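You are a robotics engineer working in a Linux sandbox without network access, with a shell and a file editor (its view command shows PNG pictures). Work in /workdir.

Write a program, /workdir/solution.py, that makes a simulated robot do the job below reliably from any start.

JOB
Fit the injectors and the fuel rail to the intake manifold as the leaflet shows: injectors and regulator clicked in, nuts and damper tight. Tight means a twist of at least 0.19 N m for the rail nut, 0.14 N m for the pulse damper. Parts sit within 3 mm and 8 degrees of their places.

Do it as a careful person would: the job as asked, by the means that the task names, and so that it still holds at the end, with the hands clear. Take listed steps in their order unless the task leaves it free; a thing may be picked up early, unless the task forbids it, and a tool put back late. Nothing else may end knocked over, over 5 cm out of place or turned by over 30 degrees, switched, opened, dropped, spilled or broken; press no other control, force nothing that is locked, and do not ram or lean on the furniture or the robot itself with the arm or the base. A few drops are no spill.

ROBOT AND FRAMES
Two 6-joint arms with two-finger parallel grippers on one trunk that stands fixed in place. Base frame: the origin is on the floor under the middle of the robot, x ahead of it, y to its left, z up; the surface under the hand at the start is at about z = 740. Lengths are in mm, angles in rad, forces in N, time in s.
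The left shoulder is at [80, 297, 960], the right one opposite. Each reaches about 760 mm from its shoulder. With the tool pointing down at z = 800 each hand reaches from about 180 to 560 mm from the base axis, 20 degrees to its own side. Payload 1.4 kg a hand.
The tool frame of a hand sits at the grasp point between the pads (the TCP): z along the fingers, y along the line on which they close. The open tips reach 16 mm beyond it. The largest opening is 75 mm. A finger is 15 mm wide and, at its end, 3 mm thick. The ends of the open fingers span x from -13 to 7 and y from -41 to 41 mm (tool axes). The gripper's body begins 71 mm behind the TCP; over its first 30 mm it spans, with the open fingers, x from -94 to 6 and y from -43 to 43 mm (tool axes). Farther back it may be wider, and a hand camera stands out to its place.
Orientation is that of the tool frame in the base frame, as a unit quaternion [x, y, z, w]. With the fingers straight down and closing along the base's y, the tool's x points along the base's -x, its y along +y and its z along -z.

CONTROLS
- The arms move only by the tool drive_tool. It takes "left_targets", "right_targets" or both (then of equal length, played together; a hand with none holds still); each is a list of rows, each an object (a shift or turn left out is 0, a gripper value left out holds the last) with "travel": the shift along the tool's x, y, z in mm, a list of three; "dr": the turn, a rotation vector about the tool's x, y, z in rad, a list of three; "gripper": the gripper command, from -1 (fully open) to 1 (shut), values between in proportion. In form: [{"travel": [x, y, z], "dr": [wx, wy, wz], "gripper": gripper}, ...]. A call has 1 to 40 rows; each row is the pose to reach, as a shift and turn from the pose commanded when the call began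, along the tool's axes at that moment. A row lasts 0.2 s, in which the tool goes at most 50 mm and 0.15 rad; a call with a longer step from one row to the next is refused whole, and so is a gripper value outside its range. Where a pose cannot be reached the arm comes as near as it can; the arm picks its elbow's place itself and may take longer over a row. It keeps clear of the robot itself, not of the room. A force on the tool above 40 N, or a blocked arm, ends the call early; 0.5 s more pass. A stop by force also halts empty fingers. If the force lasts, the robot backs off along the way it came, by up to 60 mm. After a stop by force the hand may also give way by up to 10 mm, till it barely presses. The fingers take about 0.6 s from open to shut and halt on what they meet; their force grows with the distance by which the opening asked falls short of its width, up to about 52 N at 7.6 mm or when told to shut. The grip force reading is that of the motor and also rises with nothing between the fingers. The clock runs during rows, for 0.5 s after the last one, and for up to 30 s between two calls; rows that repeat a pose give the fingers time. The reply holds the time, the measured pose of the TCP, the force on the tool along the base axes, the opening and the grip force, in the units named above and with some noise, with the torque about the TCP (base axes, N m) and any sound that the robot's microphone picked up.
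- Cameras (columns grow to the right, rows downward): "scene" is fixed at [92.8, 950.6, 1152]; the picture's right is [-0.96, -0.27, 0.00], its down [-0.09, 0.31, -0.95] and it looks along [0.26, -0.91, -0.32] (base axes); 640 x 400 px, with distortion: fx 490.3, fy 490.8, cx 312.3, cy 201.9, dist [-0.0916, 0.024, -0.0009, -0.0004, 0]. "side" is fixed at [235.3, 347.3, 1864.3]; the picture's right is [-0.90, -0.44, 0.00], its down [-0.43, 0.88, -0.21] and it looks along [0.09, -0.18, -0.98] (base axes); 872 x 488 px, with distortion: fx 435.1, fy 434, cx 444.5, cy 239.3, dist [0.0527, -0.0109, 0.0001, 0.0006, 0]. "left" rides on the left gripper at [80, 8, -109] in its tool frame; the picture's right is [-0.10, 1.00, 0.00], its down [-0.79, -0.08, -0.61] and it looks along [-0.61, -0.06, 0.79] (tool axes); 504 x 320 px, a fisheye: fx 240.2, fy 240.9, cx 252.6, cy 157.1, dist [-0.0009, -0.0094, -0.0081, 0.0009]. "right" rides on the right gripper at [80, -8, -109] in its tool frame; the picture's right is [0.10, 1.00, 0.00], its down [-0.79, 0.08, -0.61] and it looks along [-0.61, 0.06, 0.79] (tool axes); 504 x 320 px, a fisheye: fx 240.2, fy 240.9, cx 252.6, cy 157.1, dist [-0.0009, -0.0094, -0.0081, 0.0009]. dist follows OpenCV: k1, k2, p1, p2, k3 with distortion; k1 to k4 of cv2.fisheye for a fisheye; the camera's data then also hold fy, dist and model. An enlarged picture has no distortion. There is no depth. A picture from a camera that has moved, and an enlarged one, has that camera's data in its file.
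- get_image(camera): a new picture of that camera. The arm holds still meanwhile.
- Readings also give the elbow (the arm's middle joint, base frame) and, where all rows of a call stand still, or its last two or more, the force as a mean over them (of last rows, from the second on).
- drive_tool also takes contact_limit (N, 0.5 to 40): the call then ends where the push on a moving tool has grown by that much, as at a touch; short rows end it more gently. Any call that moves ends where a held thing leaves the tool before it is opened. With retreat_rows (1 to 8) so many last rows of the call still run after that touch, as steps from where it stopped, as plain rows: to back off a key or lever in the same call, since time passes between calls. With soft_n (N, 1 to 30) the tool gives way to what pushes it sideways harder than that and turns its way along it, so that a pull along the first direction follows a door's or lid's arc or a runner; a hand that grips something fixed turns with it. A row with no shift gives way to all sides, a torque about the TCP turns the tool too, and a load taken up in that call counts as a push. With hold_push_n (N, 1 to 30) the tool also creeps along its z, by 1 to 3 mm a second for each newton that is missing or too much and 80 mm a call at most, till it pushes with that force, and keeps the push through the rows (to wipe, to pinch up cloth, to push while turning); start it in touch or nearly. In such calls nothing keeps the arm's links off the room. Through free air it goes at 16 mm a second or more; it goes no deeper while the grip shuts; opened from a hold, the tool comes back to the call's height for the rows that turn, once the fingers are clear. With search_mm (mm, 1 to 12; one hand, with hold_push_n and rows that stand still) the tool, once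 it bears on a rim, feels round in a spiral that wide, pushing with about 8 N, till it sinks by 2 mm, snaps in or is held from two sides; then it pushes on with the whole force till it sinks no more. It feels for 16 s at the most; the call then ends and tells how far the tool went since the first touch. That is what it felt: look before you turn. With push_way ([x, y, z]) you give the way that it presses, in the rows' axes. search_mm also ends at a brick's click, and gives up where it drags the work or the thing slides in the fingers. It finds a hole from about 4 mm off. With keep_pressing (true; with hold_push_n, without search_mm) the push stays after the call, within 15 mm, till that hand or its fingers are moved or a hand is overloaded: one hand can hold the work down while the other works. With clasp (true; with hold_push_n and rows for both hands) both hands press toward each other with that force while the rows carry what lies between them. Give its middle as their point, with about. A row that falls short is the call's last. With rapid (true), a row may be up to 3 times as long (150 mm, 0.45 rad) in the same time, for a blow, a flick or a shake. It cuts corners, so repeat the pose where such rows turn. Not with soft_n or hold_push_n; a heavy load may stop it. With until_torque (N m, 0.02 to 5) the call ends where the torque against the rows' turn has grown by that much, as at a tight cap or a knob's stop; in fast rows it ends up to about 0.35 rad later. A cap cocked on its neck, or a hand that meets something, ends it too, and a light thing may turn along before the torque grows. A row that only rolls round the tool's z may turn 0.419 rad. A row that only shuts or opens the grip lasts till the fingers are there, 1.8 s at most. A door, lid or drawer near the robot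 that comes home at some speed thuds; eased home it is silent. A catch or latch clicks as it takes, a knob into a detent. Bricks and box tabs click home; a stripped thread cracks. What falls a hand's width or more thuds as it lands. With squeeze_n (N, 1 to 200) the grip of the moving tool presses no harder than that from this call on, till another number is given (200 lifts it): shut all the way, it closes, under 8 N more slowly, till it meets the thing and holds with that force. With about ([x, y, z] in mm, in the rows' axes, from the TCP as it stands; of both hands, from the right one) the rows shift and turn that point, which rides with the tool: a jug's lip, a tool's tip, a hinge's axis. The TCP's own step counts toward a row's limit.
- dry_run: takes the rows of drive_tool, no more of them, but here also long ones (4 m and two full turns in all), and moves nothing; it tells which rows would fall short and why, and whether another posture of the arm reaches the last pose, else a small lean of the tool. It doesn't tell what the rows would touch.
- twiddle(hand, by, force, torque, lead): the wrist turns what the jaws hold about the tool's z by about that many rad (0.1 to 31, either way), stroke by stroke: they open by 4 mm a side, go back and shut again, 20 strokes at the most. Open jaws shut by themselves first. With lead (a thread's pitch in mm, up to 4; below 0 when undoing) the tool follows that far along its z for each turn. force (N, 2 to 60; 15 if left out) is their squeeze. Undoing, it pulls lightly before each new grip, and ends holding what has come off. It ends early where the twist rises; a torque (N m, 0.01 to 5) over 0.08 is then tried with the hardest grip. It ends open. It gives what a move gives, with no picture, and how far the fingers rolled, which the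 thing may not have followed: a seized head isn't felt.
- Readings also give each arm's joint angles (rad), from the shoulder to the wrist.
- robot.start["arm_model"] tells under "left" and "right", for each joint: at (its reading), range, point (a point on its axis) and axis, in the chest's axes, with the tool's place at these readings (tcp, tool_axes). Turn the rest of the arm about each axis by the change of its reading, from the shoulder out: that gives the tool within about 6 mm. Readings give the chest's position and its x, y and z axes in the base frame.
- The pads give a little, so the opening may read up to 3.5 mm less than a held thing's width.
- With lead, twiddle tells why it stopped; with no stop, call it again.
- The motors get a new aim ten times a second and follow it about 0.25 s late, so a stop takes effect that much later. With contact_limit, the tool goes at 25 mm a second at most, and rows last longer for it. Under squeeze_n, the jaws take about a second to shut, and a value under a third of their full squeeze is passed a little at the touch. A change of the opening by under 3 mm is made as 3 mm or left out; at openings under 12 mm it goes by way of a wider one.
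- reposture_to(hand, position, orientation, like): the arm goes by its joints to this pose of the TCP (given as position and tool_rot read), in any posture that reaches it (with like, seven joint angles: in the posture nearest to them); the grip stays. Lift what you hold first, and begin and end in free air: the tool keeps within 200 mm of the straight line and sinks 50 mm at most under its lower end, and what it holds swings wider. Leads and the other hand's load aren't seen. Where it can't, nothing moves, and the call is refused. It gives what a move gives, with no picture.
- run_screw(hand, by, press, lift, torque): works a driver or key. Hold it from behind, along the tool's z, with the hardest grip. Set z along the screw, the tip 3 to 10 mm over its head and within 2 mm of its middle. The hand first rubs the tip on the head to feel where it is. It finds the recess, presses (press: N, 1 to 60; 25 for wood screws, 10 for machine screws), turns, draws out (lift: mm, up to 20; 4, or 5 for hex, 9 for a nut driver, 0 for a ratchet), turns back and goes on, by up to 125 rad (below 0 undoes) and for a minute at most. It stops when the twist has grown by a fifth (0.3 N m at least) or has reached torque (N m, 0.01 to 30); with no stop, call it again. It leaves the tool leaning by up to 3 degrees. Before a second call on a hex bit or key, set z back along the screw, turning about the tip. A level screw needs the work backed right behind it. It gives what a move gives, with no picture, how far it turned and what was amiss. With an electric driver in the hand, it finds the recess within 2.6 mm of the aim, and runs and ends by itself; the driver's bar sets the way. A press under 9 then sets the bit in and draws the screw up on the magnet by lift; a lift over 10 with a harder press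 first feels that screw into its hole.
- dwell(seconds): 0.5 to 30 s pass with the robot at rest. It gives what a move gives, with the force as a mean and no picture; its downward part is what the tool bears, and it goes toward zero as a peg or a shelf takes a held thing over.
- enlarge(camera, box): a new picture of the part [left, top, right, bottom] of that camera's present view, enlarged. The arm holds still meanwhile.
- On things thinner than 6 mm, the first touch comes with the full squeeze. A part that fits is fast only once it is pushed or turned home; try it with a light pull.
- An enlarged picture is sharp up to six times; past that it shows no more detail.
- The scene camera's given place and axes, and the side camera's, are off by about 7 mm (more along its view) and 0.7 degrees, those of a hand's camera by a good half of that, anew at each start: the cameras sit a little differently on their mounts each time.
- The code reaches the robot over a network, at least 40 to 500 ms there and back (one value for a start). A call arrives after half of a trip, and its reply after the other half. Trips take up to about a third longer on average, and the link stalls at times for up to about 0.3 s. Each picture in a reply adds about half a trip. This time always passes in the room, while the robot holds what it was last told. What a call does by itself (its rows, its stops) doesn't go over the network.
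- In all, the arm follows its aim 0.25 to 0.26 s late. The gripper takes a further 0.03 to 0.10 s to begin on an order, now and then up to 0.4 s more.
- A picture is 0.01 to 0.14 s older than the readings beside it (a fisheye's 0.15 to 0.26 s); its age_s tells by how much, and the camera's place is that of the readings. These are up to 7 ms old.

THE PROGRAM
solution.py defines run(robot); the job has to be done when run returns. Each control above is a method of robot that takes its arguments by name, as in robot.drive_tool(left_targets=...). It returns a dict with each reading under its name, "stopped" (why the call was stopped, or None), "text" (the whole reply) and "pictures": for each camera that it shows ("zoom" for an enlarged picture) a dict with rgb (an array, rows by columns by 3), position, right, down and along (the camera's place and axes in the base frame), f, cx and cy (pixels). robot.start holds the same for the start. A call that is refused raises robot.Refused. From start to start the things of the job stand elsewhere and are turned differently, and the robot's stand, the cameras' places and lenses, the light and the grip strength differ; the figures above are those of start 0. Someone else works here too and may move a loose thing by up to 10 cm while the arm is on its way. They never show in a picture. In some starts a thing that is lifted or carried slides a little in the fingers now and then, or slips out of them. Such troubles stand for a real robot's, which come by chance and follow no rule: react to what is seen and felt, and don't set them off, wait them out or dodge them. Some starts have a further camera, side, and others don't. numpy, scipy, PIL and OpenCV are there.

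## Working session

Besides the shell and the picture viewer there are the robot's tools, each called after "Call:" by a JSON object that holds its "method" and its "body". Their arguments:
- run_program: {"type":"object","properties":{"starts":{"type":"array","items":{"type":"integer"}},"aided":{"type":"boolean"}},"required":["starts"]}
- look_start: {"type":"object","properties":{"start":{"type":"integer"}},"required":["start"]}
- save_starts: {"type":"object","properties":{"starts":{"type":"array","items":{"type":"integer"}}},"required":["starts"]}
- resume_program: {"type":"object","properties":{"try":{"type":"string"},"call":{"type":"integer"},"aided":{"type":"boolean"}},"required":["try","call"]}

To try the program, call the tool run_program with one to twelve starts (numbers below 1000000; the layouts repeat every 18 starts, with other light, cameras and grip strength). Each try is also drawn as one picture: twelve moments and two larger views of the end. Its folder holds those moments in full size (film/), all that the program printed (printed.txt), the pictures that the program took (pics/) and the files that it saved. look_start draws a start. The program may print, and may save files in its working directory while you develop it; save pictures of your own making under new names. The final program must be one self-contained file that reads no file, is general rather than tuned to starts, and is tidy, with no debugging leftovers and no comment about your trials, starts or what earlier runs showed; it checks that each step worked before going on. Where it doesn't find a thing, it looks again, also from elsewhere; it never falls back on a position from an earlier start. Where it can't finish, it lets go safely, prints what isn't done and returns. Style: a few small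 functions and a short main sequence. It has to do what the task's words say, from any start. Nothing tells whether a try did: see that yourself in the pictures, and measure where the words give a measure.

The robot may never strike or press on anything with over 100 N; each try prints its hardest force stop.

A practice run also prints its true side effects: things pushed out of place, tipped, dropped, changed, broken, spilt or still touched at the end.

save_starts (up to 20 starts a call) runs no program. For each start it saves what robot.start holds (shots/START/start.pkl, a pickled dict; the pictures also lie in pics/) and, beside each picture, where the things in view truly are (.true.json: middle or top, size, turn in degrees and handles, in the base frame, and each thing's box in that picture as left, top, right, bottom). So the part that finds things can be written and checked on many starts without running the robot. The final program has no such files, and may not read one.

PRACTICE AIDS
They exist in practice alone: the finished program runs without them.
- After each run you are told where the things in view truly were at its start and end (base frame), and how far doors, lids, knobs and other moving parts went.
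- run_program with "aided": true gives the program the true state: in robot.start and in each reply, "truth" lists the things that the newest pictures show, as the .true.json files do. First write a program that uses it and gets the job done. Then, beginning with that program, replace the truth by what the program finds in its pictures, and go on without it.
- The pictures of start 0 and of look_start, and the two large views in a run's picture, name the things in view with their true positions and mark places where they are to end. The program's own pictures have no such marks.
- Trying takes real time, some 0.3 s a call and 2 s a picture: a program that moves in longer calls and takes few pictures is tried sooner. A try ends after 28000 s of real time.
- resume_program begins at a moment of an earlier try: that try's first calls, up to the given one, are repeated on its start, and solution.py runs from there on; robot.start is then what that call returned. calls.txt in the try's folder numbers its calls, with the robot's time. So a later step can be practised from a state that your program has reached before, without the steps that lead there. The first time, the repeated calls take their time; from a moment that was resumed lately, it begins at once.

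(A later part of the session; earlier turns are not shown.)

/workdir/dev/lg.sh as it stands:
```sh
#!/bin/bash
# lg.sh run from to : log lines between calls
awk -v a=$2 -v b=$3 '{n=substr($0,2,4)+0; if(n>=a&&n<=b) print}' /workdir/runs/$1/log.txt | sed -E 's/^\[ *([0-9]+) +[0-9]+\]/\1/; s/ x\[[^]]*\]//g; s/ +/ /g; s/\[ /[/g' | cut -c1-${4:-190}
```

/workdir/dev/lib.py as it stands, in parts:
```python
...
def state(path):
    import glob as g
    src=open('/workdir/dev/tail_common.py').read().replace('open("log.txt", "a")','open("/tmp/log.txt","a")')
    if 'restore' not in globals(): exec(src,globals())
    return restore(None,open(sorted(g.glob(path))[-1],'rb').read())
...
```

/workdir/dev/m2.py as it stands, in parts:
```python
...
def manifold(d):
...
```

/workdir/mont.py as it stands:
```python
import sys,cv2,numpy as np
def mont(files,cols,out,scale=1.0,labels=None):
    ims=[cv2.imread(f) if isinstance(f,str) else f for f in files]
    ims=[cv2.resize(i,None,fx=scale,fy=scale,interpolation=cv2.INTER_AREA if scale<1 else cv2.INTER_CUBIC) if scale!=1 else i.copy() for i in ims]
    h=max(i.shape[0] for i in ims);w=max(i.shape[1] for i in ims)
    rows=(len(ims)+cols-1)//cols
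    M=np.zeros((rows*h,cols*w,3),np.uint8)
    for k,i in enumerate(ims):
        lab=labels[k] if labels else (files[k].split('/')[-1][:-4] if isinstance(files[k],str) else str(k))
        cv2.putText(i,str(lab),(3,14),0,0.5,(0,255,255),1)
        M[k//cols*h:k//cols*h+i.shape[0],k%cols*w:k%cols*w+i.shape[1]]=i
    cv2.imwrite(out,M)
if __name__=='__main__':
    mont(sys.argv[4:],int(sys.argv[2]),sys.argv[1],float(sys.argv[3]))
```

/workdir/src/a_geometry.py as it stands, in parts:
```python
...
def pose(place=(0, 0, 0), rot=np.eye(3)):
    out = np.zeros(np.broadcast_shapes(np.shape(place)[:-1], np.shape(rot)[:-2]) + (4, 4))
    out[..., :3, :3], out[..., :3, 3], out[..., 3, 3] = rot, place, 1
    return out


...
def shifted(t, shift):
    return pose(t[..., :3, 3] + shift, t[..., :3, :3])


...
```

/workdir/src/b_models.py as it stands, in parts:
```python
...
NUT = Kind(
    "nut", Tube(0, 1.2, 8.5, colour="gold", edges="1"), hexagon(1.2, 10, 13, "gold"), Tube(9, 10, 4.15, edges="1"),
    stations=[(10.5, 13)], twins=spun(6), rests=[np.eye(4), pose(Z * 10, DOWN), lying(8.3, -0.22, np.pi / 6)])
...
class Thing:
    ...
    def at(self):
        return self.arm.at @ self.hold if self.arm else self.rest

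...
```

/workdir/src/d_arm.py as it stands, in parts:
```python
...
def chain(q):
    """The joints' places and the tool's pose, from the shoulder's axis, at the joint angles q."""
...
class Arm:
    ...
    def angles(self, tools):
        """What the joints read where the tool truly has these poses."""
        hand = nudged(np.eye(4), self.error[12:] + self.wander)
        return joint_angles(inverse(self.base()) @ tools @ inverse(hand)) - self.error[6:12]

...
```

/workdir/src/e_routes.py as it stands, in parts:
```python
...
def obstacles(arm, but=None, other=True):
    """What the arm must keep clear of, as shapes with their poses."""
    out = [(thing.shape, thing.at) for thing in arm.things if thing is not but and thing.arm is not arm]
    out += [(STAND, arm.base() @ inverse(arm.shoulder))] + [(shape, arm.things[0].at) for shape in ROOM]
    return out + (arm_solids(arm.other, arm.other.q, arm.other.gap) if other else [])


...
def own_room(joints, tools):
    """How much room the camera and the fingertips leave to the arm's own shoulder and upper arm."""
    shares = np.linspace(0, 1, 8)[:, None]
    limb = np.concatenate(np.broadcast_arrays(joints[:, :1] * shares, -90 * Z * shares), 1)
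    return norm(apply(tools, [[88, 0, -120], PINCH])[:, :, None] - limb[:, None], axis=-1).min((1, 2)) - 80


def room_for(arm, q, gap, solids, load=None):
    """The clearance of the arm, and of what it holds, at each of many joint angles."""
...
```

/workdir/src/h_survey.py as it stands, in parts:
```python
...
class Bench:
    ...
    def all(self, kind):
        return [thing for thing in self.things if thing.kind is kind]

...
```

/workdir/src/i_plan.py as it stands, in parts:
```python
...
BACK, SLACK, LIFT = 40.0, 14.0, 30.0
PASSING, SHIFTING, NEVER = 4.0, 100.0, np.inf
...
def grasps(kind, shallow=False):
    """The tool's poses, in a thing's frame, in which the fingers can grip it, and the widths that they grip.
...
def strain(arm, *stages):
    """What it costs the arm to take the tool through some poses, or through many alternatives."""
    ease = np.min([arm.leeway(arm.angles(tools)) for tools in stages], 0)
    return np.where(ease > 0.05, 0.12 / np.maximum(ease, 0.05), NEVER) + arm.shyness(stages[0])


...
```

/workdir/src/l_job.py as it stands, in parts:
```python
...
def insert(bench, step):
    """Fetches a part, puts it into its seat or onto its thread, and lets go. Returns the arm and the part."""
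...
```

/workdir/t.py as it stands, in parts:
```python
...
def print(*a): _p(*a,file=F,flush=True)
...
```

```bash
cd /workdir && dev/lg.sh 049_start58 318 580 170 | grep -v "^[0-9]* measure" | head -50; cat > /tmp/t4.py <<'E'
import sys;sys.path.insert(0,'dev')
from lib import *
b=state('runs/049_start58/st/1100_nut.pkl')
for t in b.things: print(t.kind.name,t.fitted,(t.middle-b.manifold.at[:3,3]).round(), t.at[:3,2].round(2))
n=[t for t in b.all(NUT) if not t.fitted][0]
for arm in b.arms:
    print(arm.side,arm.error[:3],np.degrees(arm.error[6:12]))
    tools,w=grasps(NUT);T=(n.at@NUT.twins[:,None]@tools)
    st=strain(arm,T,T@pose(-Z*BACK),shifted(T,Z*LIFT));print((st<NEVER).sum())
    for i,j in np.argwhere(st<NEVER):
        q=arm.angles(np.array([T[i,j],T[i,j]@pose(-Z*BACK),shifted(T[i,j],Z*LIFT)]))
        print(i,j,q[0].round(2),own_room(*chain(q)).round(),[(k,round(float(room_for(arm,q,27,[o]).min()))) for k,o in enumerate(obstacles(arm,n,False)) if room_for(arm,q,27,[o]).min()<0])
E
OMP_NUM_THREADS=1 python3 /tmp/t4.py
```

```text
318 seated True true [476.0, -94.0, 789.0] -77.0 0
318 FITTED seal 448s cpu 70s mem 327M
319 grip left seal h13 t0.75 [-86. 349.5 26.1] z[0. -0.01 1. ]
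324 look left seal 0.73 moved [-0.1 1.4 -0.4] [-86. 351. 25.7] z[-0. -0.01 1. ]
331 look left seal 0.76 moved [0. 0.5 0.1] [-86. 351.5 25.8] z[-0. -0.02 1. ]
337 gripped l F [0.8 1. -0.7] gap 20.8 [-85.1 352.2 38.8]
340 hold left 0.70 [-1.1 1.8 0.3 -0.5 0.2 -0. ] gap 20.8
384 push4 l F [-1.5 1.5 5.2] gap 20.8 load [-0.4 -133. 42.6] z[-0.01 0.02 1. ]
385 press4 l F [-1.9 2.8 4.1] gap 20.8 load [0.4 -132.6 42.5] z[-0. 0.02 1. ]
386 push3 l F [-3.6 4.4 5.1] gap 20.8 load [0.2 -132.9 42.3] z[-0. 0.01 1. ]
397 seated True true [475.0, -182.0, 789.0] -59.0 0
397 FITTED seal 540s cpu 79s mem 327M
398 grip left injector h27 t1.20 [76.9 214.5 11.9] z[-0.95 -0.31 0.06]
402 look left injector 0.54 moved [-0.8 -0.5 1.1] [76.3 213.9 13.5] z[-0.95 -0.31 0.06]
407 look left injector 0.60 moved [0.1 0.6 0.6] [76.3 214.5 14.2] z[-0.95 -0.31 0.06]
412 gripped l F [-1. 0.9 -0.6] gap 18.1 [50.7 206.7 15.4]
415 hold left 0.60 [0.1 0.3 -0.6 0.2 -0.5 1.8] gap 18.1
418 hold left 0.62 [-0.1 0. -0.4 -0.2 -0. -0.1] gap 18.1
418 grip right injector h74 t0.30 [-134.5 53.1 241.3] z[-0.65 -0.12 0.75]
423 look right injector 0.60 moved [5.7 -1.9 -0.8] [-129. 51.6 240.4] z[-0.65 -0.13 0.75]
430 look right injector 0.64 moved [-0.3 -1.1 1.3] [-128.4 49.8 242.1] z[-0.66 -0.12 0.74]
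433 gripped r F [-0.1 2.1 1. ] gap 9.7 [-177.4 42. 295.8]
438 hold right 0.58 [1.4 -0.1 1.1 -0.4 -0.7 -0.3] gap 9.7
456 push4 r F [0.9 -0.4 6.1] gap 9.7 load [-0.3 -130.9 37.3] z[-0.01 -0.01 1. ]
457 press6 r F [-2.7 -0.2 6. ] gap 9.7 load [-0.4 -130.8 37. ] z[-0. -0.01 1. ]
458 push3 r F [-2.3 0.1 5.2] gap 9.7 load [0. -131.2 36.9] z[-0. -0.01 1. ]
459 !! drive_tool None {} ['heard: snap']
459 press23 r F [3.8 0.8 4.8] gap 9.7 load [0.3 -131.5 35.9] z[-0. -0.01 1. ]
470 seated True true [466.0, -182.0, 816.0] -89.0 0
470 FITTED injector 651s cpu 90s mem 327M
471 grip left injector h27 t1.50 [-167.3 325. 8.9] z[-0.03 -1. 0.03]
476 look left injector 0.58 moved [-1.1 1.7 0.3] [-168.4 326.7 10.3] z[-0.02 -1. 0.01]
481 look left injector 0.59 moved [-0.6 -0.4 -0.2] [-169.2 326.2 10.7] z[-0.02 -1. -0. ]
484 gripped l F [-0.8 0.3 -0.1] gap 15.7 [-169.3 299.7 10.4]
487 hold left 0.62 [-0.7 0.6 0.5 -0.2 0.9 1. ] gap 15.7
490 hold left 0.58 [0.2 0.1 -0.2 -0.4 -0.4 -1.3] gap 15.7
490 grip right injector h74 t0.00 [-10.1 103.9 236.8] z[-0.79 -0.56 0.26]
494 look right injector 0.63 moved [-2.9 3. 1.9] [-12.6 106.4 238.6] z[-0.79 -0.55 0.25]
500 look right injector 0.67 moved [0.2 0. 0. ] [-12.2 106.3 238.7] z[-0.8 -0.55 0.25]
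506 gripped r F [0. -1. -0.8] gap 9.7 [-71.2 65.3 256.6]
511 hold right 0.58 [1. 0.6 0.1 0. -1.2 -0.5] gap 9.7
566 push4 r F [-0.4 2.9 7.1] gap 9.7 load [-0.6 -43.1 35.6] z[0.01 -0.03 1. ]
567 !! drive_tool None {} ['heard: snap']
567 press6 r F [0.1 3.7 6.4] gap 9.7 load [-1.2 -42.8 34.7] z[0.01 -0.03 1. ]
568 push3 r F [-3.8 0.6 5.1] gap 9.7 load [-1.3 -42.5 34.8] z[0.01 -0.03 1. ]
579 seated True true [466.0, -94.0, 816.0] -90.0 0
579 FITTED injector 787s cpu 108s mem 327M
manifold False [54.  0. 74.] [0. 0. 1.]
seal board False [ -2. 302.  14.] [ 0.   -0.01  1.  ]
fittings board False [ -29. -300.   13.] [0. 0. 1.]
rail True [ 15.  -1. 126.] [0. 0. 1.]
rail rest False [-108.   20.   14.] [-0.01 -0.    1.  ]
leaflet False [301.  -7. 136.] [0.1  0.01 1.  ]
nut driver False [  49. -339.   77.] [-0.02  0.01  1.  ]
spacer True [ 26. -88. 115.] [-0.01 -0.01  1.  ]
spacer True [ 26.  88. 115.] [-0.  0.  1.]
nut False [ -43. -252.   31.] [-0. -0. -1.]
nut True [ 27. -88. 142.] [ 0. -0.  1.]
damper False [ -73. -346.   44.] [0.01 0.01 1.  ]
regulator False [  11. -426.   18.] [-0.06 -0.97 -0.22]
seal True [   0. -133.   49.] [ 0. -0.  1.]
seal True [  1. -44.  49.] [-0.01  0.    1.  ]
seal True [  1. 132.  49.] [0.   0.01 1.  ]
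seal True [-1. 43. 49.] [0.01 0.   1.  ]
injector True [ -8. -44.  76.] [0. 0. 1.]
injector True [  -8. -132.   76.] [0. 0. 1.]
injector True [-8. 44. 76.] [0. 0. 1.]
injector True [ -8. 132.  76.] [0. 0. 1.]
left [-0.15 -0.59 -0.61] [0.22 0.57 0.41 1.64 2.06 4.38]
0
right [-31.35   0.99   0.41] [ 0.13 -0.12 -0.33 -5.09  0.65 -1.73]
0
```

```bash
cd /workdir && ls runs/049_start58/pics | grep -E "_(left|right).png" | sort -n | awk -F_ '$1>340&&$1<640' | tr '\n' ' '; python3 mont.py /tmp/m.jpg 4 0.9 $(ls runs/049_start58/pics | grep -E "_(left|right).png" | sort -n | awk -F_ '$1>365&&$1<600 {print "runs/049_start58/pics/"$0}' | awk 'NR%2==0' | head -16)
```

```text
352_left.png 355_right.png 384_left.png 387_right.png 396_left.png 399_right.png 407_left.png 410_right.png 418_left.png 421_right.png 434_left.png 437_right.png 486_right.png 489_left.png 494_right.png 497_left.png 511_right.png 514_left.png 562_right.png 566_left.png 574_right.png 577_left.png 585_right.png 588_left.png 596_right.png 598_left.png 606_right.png 609_left.png 623_right.png 626_left.png 
```

View /tmp/m.jpg

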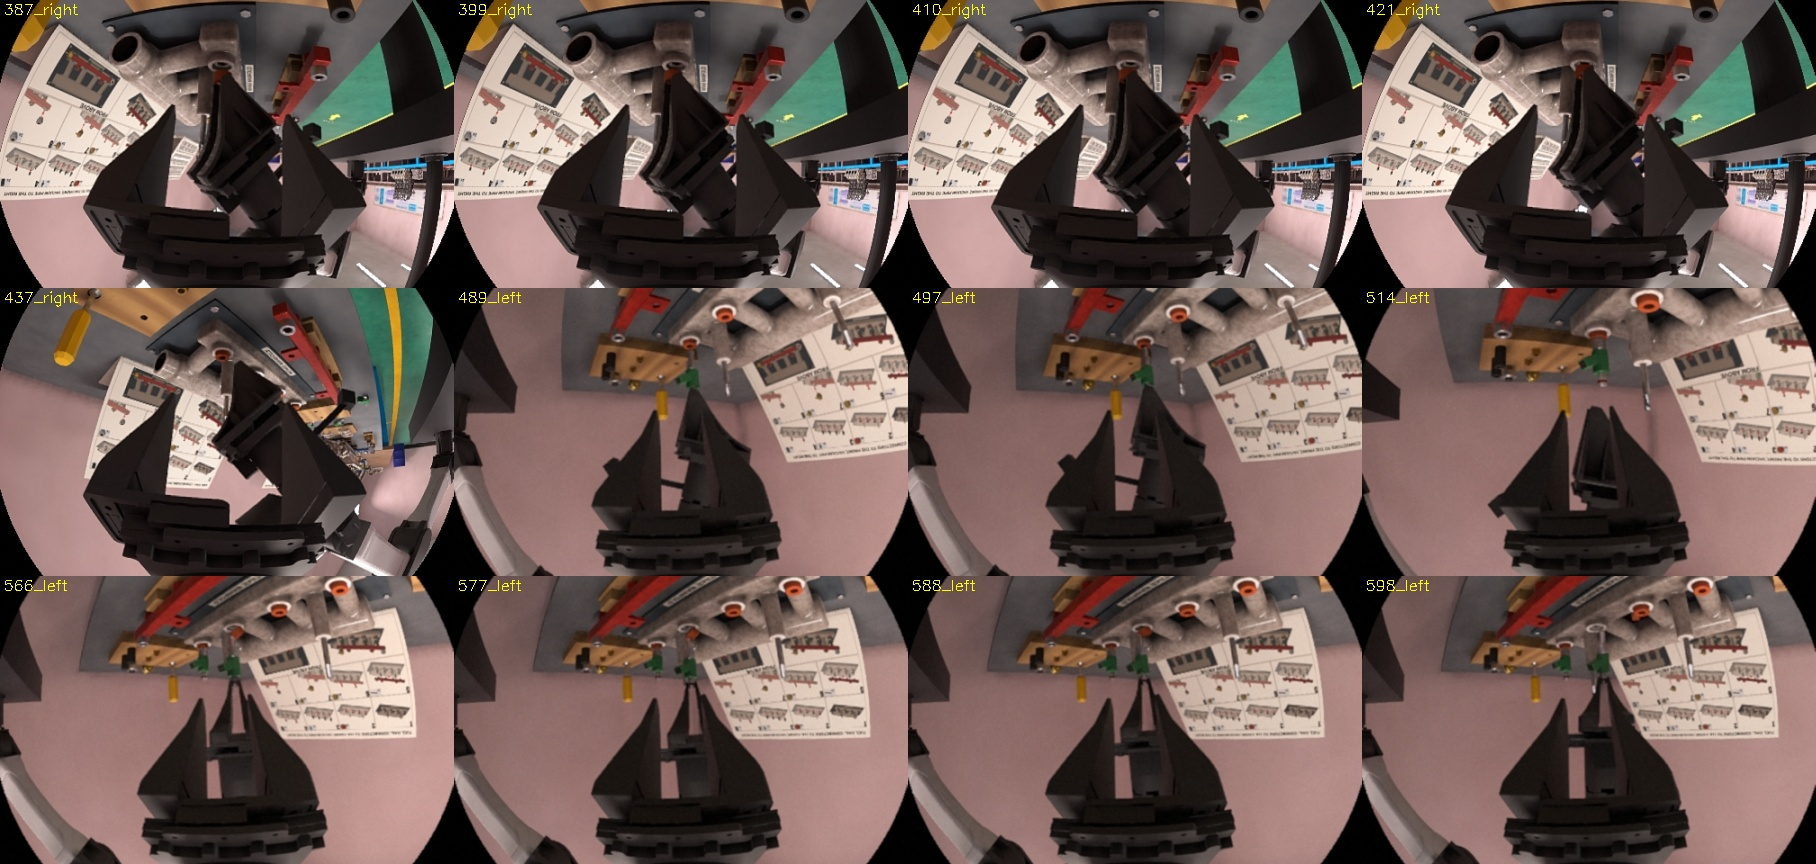

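```bash
cd /workdir && wc -l src/*.py && cat src/a_geometry.py src/b_models.py
```

```text
   251 src/a_geometry.py
   161 src/b_models.py
   138 src/c_view.py
   212 src/d_arm.py
   166 src/e_routes.py
   159 src/f_sight.py
   186 src/g_find.py
   240 src/h_survey.py
   199 src/i_plan.py
   211 src/j_handle.py
    74 src/k_screw.py
   172 src/l_job.py
   100 src/m_main.py
  2269 total
"""Fits seals, injectors, spacers, fuel rail, nuts, regulator and damper to the intake manifold.

Lengths are in mm, angles in rad, and poses are 4 x 4 matrices in the base frame.
"""
import contextlib
import functools
import itertools
import re

import cv2
import numpy as np
from scipy import ndimage
from scipy.spatial import ConvexHull
from scipy.spatial.transform import Rotation

# ---------------------------------------------------------------- geometry

X, Y, Z = np.eye(3)
TIP = 4.0
norm = np.linalg.norm


def unit(v):
    v = np.asarray(v, float)
    return v / np.maximum(norm(v, axis=-1, keepdims=True), 1e-9)


def turn(vector):
    return cv2.Rodrigues(np.asarray(vector, float))[0]


def turns(axis, angles):
    """Turns about one axis, by each of the angles."""
    cross, a = np.cross(np.eye(3), axis), np.asarray(angles)[..., None, None]
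    return np.eye(3) + np.sin(a) * cross + (1 - np.cos(a)) * (cross @ cross)


def turn_vector(rot):
    return Rotation.from_matrix(rot[..., :3, :3]).as_rotvec()


def pose(place=(0, 0, 0), rot=np.eye(3)):
    out = np.zeros(np.broadcast_shapes(np.shape(place)[:-1], np.shape(rot)[:-2]) + (4, 4))
    out[..., :3, :3], out[..., :3, 3], out[..., 3, 3] = rot, place, 1
    return out


def upright(place, yaw=0.0):
    return pose(place, turn(Z * yaw))


def inverse(t):
    return np.linalg.inv(t)


def apply(t, points):
    """The points, carried by a pose or by each of many."""
    shift = t[:3, 3] if t.ndim == 2 else t[..., None, :3, 3]
    return np.asarray(points, float) @ np.swapaxes(t[..., :3, :3], -1, -2) + shift


def shifted(t, shift):
    return pose(t[..., :3, 3] + shift, t[..., :3, :3])


def turned(t, vector, point):
    """The pose t, turned about a point of the frame that it is given in."""
    rot = turn(vector)
    return pose(point + rot @ (t[:3, 3] - point), rot @ t[:3, :3])


def nudged(t, step):
    """The pose t, shifted and turned along its own axes."""
    return t @ pose(step[:3], turn(step[3:]))


def difference(a, b):
    """The shift and turn along a's axes that lead to b."""
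    d = inverse(a) @ b
    return np.concatenate([d[..., :3, 3], turn_vector(d)], -1)


def frame(place, z_axis, x_hint):
    z_axis = unit(z_axis)
    x_axis = unit(x_hint - z_axis * (z_axis @ x_hint))
    return pose(place, np.c_[x_axis, np.cross(z_axis, x_axis), z_axis])


def angle(a, b):
    return float(np.arccos(np.clip(unit(a) @ unit(b), -1, 1)))


def wrap(a, period=2 * np.pi):
    return (a + period / 2) % period - period / 2


def yaw_of(t):
    return float(np.arctan2(t[1, 0], t[0, 0]))


def spaced(length, step):
    count = max(1, int(length / step))
    return (np.arange(count) + 0.5) / count


def grid(*axes):
    return np.stack(np.meshgrid(*axes, indexing="ij"), -1).reshape(-1, len(axes))


class Tube:
    """A cylinder or cone along the z of its own frame, with an optional bore."""

    def __init__(self, z0, z1, r0, r1=None, bore=0.0, at=np.eye(4), colour=None, edges="01s"):
        self.z0, self.z1, self.r0, self.r1 = z0, z1, r0, r0 if r1 is None else r1
        self.bore, self.at, self.back, self.colour, self.edges = bore, at, inverse(at), colour, edges
        r = max(self.r0, self.r1)
        self.corners = apply(at, grid([-r, r], [-r, r], [z0, z1]))
        self.middle, self.reach = self.corners.mean(0), np.hypot((z1 - z0) / 2, r)

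    def distance(self, points):
        p = apply(self.back, points)
        r, z = np.hypot(p[..., 0], p[..., 1]), p[..., 2]
        side = r - self.r0 - (self.r1 - self.r0) * np.clip((z - self.z0) / (self.z1 - self.z0), 0, 1)
        if self.bore:
            side = np.maximum(side, self.bore - r)
        end = np.maximum(self.z0 - z, z - self.z1)
        return np.minimum(np.maximum(side, end), 0) + np.hypot(np.maximum(side, 0), np.maximum(end, 0))

    def outline(self, eye, step):
        """Points and tangents of the rims (edges 0 and 1) and of the sides as the eye sees them (s)."""
        points, tangents = [np.zeros((0, 3))], [np.zeros((0, 3))]
        for key, z, outer in (("0", self.z0, self.r0), ("1", self.z1, self.r1)):
            for r in (outer, self.bore):
                if r and key in self.edges:
                    a = 2 * np.pi * spaced(max(2 * np.pi * round(r), 12 * step), step)
                    points.append(np.c_[r * np.cos(a), r * np.sin(a), np.full(len(a), z)])
                    tangents.append(np.c_[-np.sin(a), np.cos(a), 0 * a])
        e = apply(self.back, eye)
        level = self.r0 + (self.r1 - self.r0) * (e[2] - self.z0) / (self.z1 - self.z0)
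        if "s" in self.edges and abs(level) < np.hypot(e[0], e[1]):
            for sign in (-1, 1):
                a = np.arctan2(e[1], e[0]) + sign * np.arccos(level / np.hypot(e[0], e[1]))
                out = np.array([np.cos(a), np.sin(a), 0])
                p, q = out * self.r0 + Z * self.z0, out * self.r1 + Z * self.z1
                s = spaced(round(self.z1 - self.z0), step)[:, None]
                points.append(p + s * (q - p))
                tangents.append(unit(q - p) + 0 * s)
        return apply(self.at, np.vstack(points)), np.vstack(tangents) @ self.at[:3, :3].T


class Box:
    """A box between two corners in its own frame."""

    def __init__(self, low, high, at=np.eye(4), colour=None, edges="xyz"):
        self.half = (np.array(high, float) - low) / 2
        self.at = at @ pose(low + self.half)
        self.back, self.colour, self.edges = inverse(self.at), colour, edges
        self.corners = apply(self.at, grid(*np.c_[-self.half, self.half]))
        self.middle, self.reach = self.at[:3, 3], norm(self.half)

    def distance(self, points):
        d = np.abs(apply(self.back, points)) - self.half
        return np.minimum(d.max(-1), 0) + norm(np.maximum(d, 0), axis=-1)

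    def outline(self, eye, step):
        """Points and tangents of the edges along the named axes."""
        points, tangents = [np.zeros((0, 3))], [np.zeros((0, 3))]
        for k in ["xyz".index(key) for key in self.edges]:
            s = 2 * spaced(round(2 * self.half[k]), step) - 1
            for a, b in itertools.product((-1, 1), repeat=2):
                points.append(np.roll(np.c_[s, a + 0 * s, b + 0 * s], k, axis=1) * self.half)
                tangents.append(np.tile(np.eye(3)[k], (len(s), 1)))
        return apply(self.at, np.vstack(points)), np.vstack(tangents) @ self.at[:3, :3].T


class Hull:
    """The convex solid round some corners; its edges are the given pairs of them."""

    def __init__(self, corners, edges=(), colour=None):
        self.corners, self.edges, self.colour = np.array(corners, float), list(edges), colour
        self.planes = np.unique(ConvexHull(self.corners).equations.round(6), axis=0)
        self.middle = (self.corners.min(0) + self.corners.max(0)) / 2
        self.reach = norm(self.corners - self.middle, axis=1).max()

    def distance(self, points):
        return (points @ self.planes[:, :3].T + self.planes[:, 3]).max(-1)

    def outline(self, eye, step):
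        points, tangents = [np.zeros((0, 3))], [np.zeros((0, 3))]
        for p, q in (self.corners[list(pair)] for pair in self.edges):
            s = spaced(round(norm(q - p)), step)[:, None]
            points.append(p + s * (q - p))
            tangents.append(unit(q - p) + 0 * s)
        return np.vstack(points), np.vstack(tangents)


def hexagon(z0, z1, flats, colour=None):
    """A hexagonal prism with two of its corners on the x axis."""
    corners = [turn(Z * k * np.pi / 3) @ [flats / 3 ** 0.5, 0, z] for z in (z0, z1) for k in range(6)]
    return Hull(corners, [e for k in range(6) for e in ((k, k + 6), (k + 6, (k + 1) % 6 + 6))], colour)


class Shape(list):
    """The solids that a thing is made of. Its tips are the middles of balls in the ends of its thin rods."""

    def __init__(self, *solids):
        super().__init__(solids)
        self.boxes = np.array([[solid.corners.min(0), solid.corners.max(0)] for solid in solids])
        self.low, self.high = self.boxes[:, 0].min(0), self.boxes[:, 1].max(0)
        self.middle, self.reach = (self.low + self.high) / 2, norm(self.high - self.low) / 2
        self.tips = np.reshape([apply(solid.at, Z * (solid.z1 - TIP)) for solid in solids
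                                if isinstance(solid, Tube) and 2 < solid.r1 < 6], (-1, 3))

    def distance(self, points, limit=1e3):
        """How far the points lie outside, up to a limit."""
        out = np.full(len(points), float(limit))
        for solid, (low, high) in zip(self, self.boxes):
            near = np.flatnonzero(((points > low - limit) & (points < high + limit)).all(1))
            if len(near):
                out[near] = np.minimum(out[near], solid.distance(points[near]))
        return out

    def skin(self, step):
        """Points on the surface, about a step apart."""
        points = grid(*[np.linspace(a - 1, b + 1, int((b - a) / step) + 2) for a, b in zip(self.low, self.high)])
        points = points[np.abs(self.distance(points)) < 0.6 * step]
        for _ in range(4):
            away = np.transpose([self.distance(points + e) - self.distance(points - e) for e in np.eye(3) * 0.05])
            points = points - unit(away) * self.distance(points)[:, None]
        return points

    def hides(self, points, eye):
        """Which of the points the shape hides from the eye; both are given in its frame."""
        out = np.zeros(len(points), bool)
        rays, length = unit(eye - points), norm(eye - points, axis=1)
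        for solid in [self] + self:
            along = ((solid.middle - points) * rays).sum(1)
            miss = norm(points + along[:, None] * rays - solid.middle, axis=1)
            live = np.flatnonzero(~out & (miss < solid.reach) & (along > -solid.reach) & (along < length + solid.reach))
            if solid is self:
                if not len(live):
                    break
                continue
            gone = np.maximum(along[live] - solid.reach, 0.8)
            while len(live):
                d = solid.distance(points[live] + gone[:, None] * rays[live])
                out[live[d < -0.15]] = True
                gone = gone + np.maximum(d, 0.7 + 0.03 * np.minimum(gone, 50))
                keep = (d >= -0.15) & (gone < np.minimum(along[live] + solid.reach, length[live]))
                live, gone = live[keep], gone[keep]
        return out


# ---------------------------------------------------------------- the things, as solids

TABLE = 740.0
TO_X, TO_Y, DOWN = pose(rot=turn(Y * np.pi / 2)), pose(rot=turn(-X * np.pi / 2)), turn(Y * np.pi)
PORTS = np.array([[0, y, 0] for y in (132.0, 44.0, -44.0, -132.0)])
STUDS = np.array([[26, y, 0] for y in (88.0, -88.0)])
SOCKET, NIPPLE = np.array([0, -160.0, 0]), np.array([0, 160.0, 0])
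PORT_FLOOR, PORT_TOP, BOSS_TOP, RAIL_SEAT, STUD_TOP, BOARD_TOP = 42.5, 47.0, 97.0, 102.7, 148.0, 26.0
PINCH = np.array([1.0, 0, 10.0])


@functools.lru_cache(maxsize=None)
def fingers(gap):
    tip = [[7, 0, 15.5], [7, 2.75, 15.5], [9.6, 6.7, -16], [7, 0, -16], [-5, 0, 15.5], [-5, 2.75, 15.5],
           [-23.4, 0.2, -8], [-15, 5.7, -16]]
    blade = [[7, 0, -16], [9.6, 6.7, -16], [12.6, 19.7, -52], [7, 2.2, -52], [-23.4, 0.2, -8], [-41.6, 1.6, -28],
             [-50, 8, -52], [-50, 12, -52]]
    root = [[-41, 2, -29], [-41, 7, -30], [-93, 3, -51], [-93, 16, -52], [-93, 3, -63], [-93, 22, -63], [7, 3, -63],
            [10, 23, -63], [7, 3, -52], [10, 20, -52]]
    pieces = (tip, [(0, 1), (1, 2), (0, 4), (4, 6)]), (blade, [(1, 2), (4, 5)]), (root, [])
    return Shape(*[Hull((corners + Y * (gap / 2 + 0.2)) * [1, side, 1], edges)
                   for corners, edges in pieces for side in (1, -1)], Box([-95, -44, -88], [12, 44, -63], edges=""))


HAND_BODY = Shape(Tube(-195, -88, 29, at=pose([-43, 0, 0])), Box([-126, -29, -205], [-70, 29, -150]),
                  Box([-20, -9, -124], [80, 9, -116]), Box([75, -19, -133], [101, 19, -107]))
STAND = Shape(Box([-70, -432, 700], [170, 432, 865]), Tube(865, 1900, 45))
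# From the manifold: the walls and the next workplace, and the corners of parts of the table between them.
ROOM = [Shape(Box(low, high)) for low, high in (
    ([-700, -700, -100], [700, -590, 900]), ([550, -700, -100], [700, 1200, 900]),
    ([-110, 525, 0], [120, 700, 65]), ([-200, 700, 0], [400, 1200, 350]))]
WORKPLACE, BEFORE_LEAFLET = ([-210, -560], [440, 530]), ([-190, -540], [250, 510])


class Kind:
    """What is known of a kind of thing.

    It is gripped across its spine's z at one of the stations (height, width), from one of so many sides.
    Twins are the turns that leave it as it is; rests are the poses in which it lies on a level.
    """

    def __init__(self, name, *solids, stations=(), sides=1, spine=np.eye(4), twins=(np.eye(4),), rests=(np.eye(4),),
                 squeeze=200):
        self.name, self.shape, self.squeeze = name, Shape(*solids), squeeze
        self.stations, self.sides, self.spine = stations, sides, spine
        self.twins, self.rests = np.array(twins), rests
        self.colour = next((solid.colour for solid in solids if solid.colour), None)
        self.unpainted = [Shape(solid) for solid in solids if not solid.colour]

    def paint(self):
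        """Some points within the parts that have the kind's colour."""
        painted = Shape(*[solid for solid in self.shape if solid.colour])
        points = np.random.default_rng(0).uniform(painted.low, painted.high, (4000, 3))
        return points[painted.distance(points) < 0][:50]

    def skin(self):
        return self.shape.skin(np.clip(self.shape.reach / 7, 4, 12))


def spun(count):
    return pose(rot=turns(Z, np.arange(count) * 2 * np.pi / count))


def either_way_up(height):
    return np.concatenate([spun(24), spun(24) @ pose(Z * height, DOWN)])


def lying(height, slope=0.0, roll=0.0):
    """The pose of a thing whose z points along x and rises by the slope."""
    return pose(Z * height, turn(Y * (np.pi / 2 - slope)) @ turn(Z * roll))


MANIFOLD = Kind(
    "manifold",
    Box([-40, -196, 0], [148, 196, 5], edges="xy"), Box([-39.5, -60.4, 5], [-23.7, 60.4, 5.3], edges="xy"),
    Box([-21, -169, 5], [21, 169, 37], edges=""), Tube(-182, 150, 30, at=pose([112, 0, 37.6]) @ TO_Y, edges=""),
    *[Tube(37, PORT_TOP, 16.5, bore=11.5, at=pose(p), edges="1") for p in PORTS],
    *[Tube(0, 95, 15, at=frame(p + Z * 21, [100, -0.12 * p[1], 15], Z), edges="") for p in PORTS],
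    *[Tube(45, BOSS_TOP, 12.5, 10.5, at=pose(p), edges="1s") for p in STUDS],
    *[Tube(BOSS_TOP, STUD_TOP - 1, 3.9, at=pose(p), edges="s") for p in STUDS],
    *[Tube(STUD_TOP - 1, STUD_TOP, 3.9, 2.9, at=pose(p), edges="1") for p in STUDS],
    *[Tube(5, 9.5, 5.5, at=pose([x, y, 0]), edges="1") for x in (-29, 137) for y in (-185, 185)])
SEAL_BOARD = Kind(
    "seal board", Box([-105, -65, 0], [105, 65, BOARD_TOP], colour="wood"),
    *[Tube(20, BOARD_TOP, 5.5, at=pose([x, y, 0]), edges="1") for x in (-10, 62) for y in (-32, 32)])
FITTINGS_BOARD = Kind(
    "fittings board", Box([-105, -75, 0], [105, 75, BOARD_TOP], colour="wood"),
    Tube(20, BOARD_TOP, 5.5, at=pose([70, 43, 0]), edges="1"))
RAIL_REST = Kind("rail rest", Box([-24, -110, 0], [24, 110, 8], colour="wood"),
                 *[Box([-20, y - 18, 8], [20, y + 18, 28], colour="wood") for y in (-88, 88)], twins=spun(2))
LEAFLET = Kind("leaflet", Box([0, -215, 0], [2, 215, 305], at=pose(rot=turn(Y * 0.45)), colour="white", edges="yz"))
DRIVER = Kind("nut driver", Tube(0, 30, 8, edges=""), Tube(30, 106, 14, colour="yellow", edges="1s"), twins=spun(24))
SEAL = Kind(
    "seal", Tube(0.8, 12.2, 11, bore=5.1, colour="orange"), Tube(0, 13, 10.2, bore=5.9, colour="orange", edges="01"),
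    stations=[(13, 22), (10, 22)], twins=either_way_up(13), rests=[np.eye(4), lying(11)], squeeze=6)
SPACER = Kind(
    "spacer", Tube(0, 34, 9.3, bore=5.1, colour="black"),
    stations=[(27, 18.6), (19, 18.6)], twins=either_way_up(34), rests=[np.eye(4), lying(9.3)])
NUT = Kind(
    "nut", Tube(0, 1.2, 8.5, colour="gold", edges="1"), hexagon(1.2, 10, 13, "gold"), Tube(9, 10, 4.15, edges="1"),
    stations=[(10.5, 13)], twins=spun(6), rests=[np.eye(4), pose(Z * 10, DOWN), lying(8.3, -0.22, np.pi / 6)])
DAMPER = Kind(
    "damper", Tube(0, 10, 10.5, edges=""), Tube(10, 11.7, 14.3, 15.7, edges=""), Tube(11.7, 23.3, 15.7),
    Tube(23.3, 25, 15.7, 14.3, edges=""), Tube(25, 28.3, 7.7, colour="dark", edges="0s"), Tube(28.3, 30, 7.7, 6.5, edges="1s"),
    stations=[(20, 31.4)], twins=spun(24), rests=[np.eye(4), pose(Z * 30, DOWN), lying(15.7)])
INJECTOR = Kind(
    "injector", Tube(0, 1.2, 3.3, 4.4, edges="0"), Tube(1.2, 19.7, 4.4, edges="s"), Tube(19.7, 34.2, 8.1, edges="0s"),
    Tube(34.2, 62.8, 10, colour="green"), Tube(62.8, 72.3, 5.2, edges="s"), Tube(72.3, 75.8, 5.5),
    Tube(75.8, 80, 5.2, 3.5, edges="1s"),
    Box([-5.6, -7.6, 0], [5.6, 7.6, 26.5], at=pose(Z * 43.3, turn(-Y * 1.14)), colour="green"),
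    stations=[(27, 16.2), (40, 20), (56, 20), (74, 11)], sides=16,
    rests=[lying(10, 0, side * 1.47) for side in (1, -1)])
REGULATOR = Kind(
    "regulator", Tube(0, 1, 3.9, 4.9, edges="0"), Tube(1, 10.2, 4.9, colour="gold", edges="s"),
    Tube(10.2, 12.75, 12.8, 15.2, edges="01s"), Tube(12.75, 21.1, 15.2, colour="gold", edges="s"),
    Tube(21.1, 25, 17.5, colour="gold"), Tube(25, 40.5, 14.2, colour="gold", edges="1s"),
    Tube(40.5, 43, 14.2, 11.4, edges="1s"), Tube(10, 32.5, 2.4, at=pose(Z * 36.4) @ TO_X, colour="gold", edges="1s"),
    stations=[(23, 35), (35, 28.4)], sides=16,
    rests=[lying(23, -0.23, roll) for roll in np.linspace(1.2, 2 * np.pi - 1.2, 9)] + [pose(Z * 43, DOWN)])
RAIL = Kind(
    "rail", Box([-9.7, -180, 15.8], [9.7, 180, 32.6], colour="red", edges="z"),
    Box([-8.5, -180, 14.6], [8.5, 180, 33.8], colour="red", edges="x"),
    *[Tube(-180, 180, 1.2, at=pose(p) @ TO_Y, colour="red", edges="s") for p in grid([-8.5, 8.5], [0], [15.8, 32.6])],
    *[Box(p + [-16.3, -13, 28.5], p + [13.2, 13, 33.8], colour="red") for p in STUDS],
    *[Tube(28.5, 33.8, 4.7, at=pose(p), edges="1") for p in STUDS],
    *[Tube(0, 14.6, 9.6, at=pose(p), colour="red", edges="0s") for p in PORTS],
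    Tube(33.8, 45, 9.8, bore=5.5, at=pose(SOCKET), edges="1s"),
    Tube(33.8, 37.1, 9, at=pose(NIPPLE), edges="1s"), Tube(37.1, 47, 4.7, at=pose(NIPPLE), edges=""),
    stations=[(y, 20) for y in (0, -18, 18)], sides=4, spine=pose(Z * 24) @ TO_Y,
    rests=[pose(Z * 14), np.eye(4), pose(Z * 10, turn(-Y * np.pi / 2))])


class Thing:
    """A thing in the room. While an arm holds it, hold is its pose in that tool's frame.

    Sunk is how far it must rise to be out of its seat, and caught tells that it is on its thread.
    """

    def __init__(self, kind, at):
        self.kind, self.shape, self.rest = kind, kind.shape, at
        self.arm, self.hold, self.seat = None, None, None
        self.sunk, self.caught, self.fitted = 0.0, False, False

    @property
    def at(self):
        return self.arm.at @ self.hold if self.arm else self.rest

    @property
    def middle(self):
        return apply(self.at, self.shape.middle)

    def put(self, at):
        """Takes note that the thing is seen at a pose."""
        if self.arm:
            self.arm.at = at @ inverse(self.hold)
        else:
            self.rest = at
```

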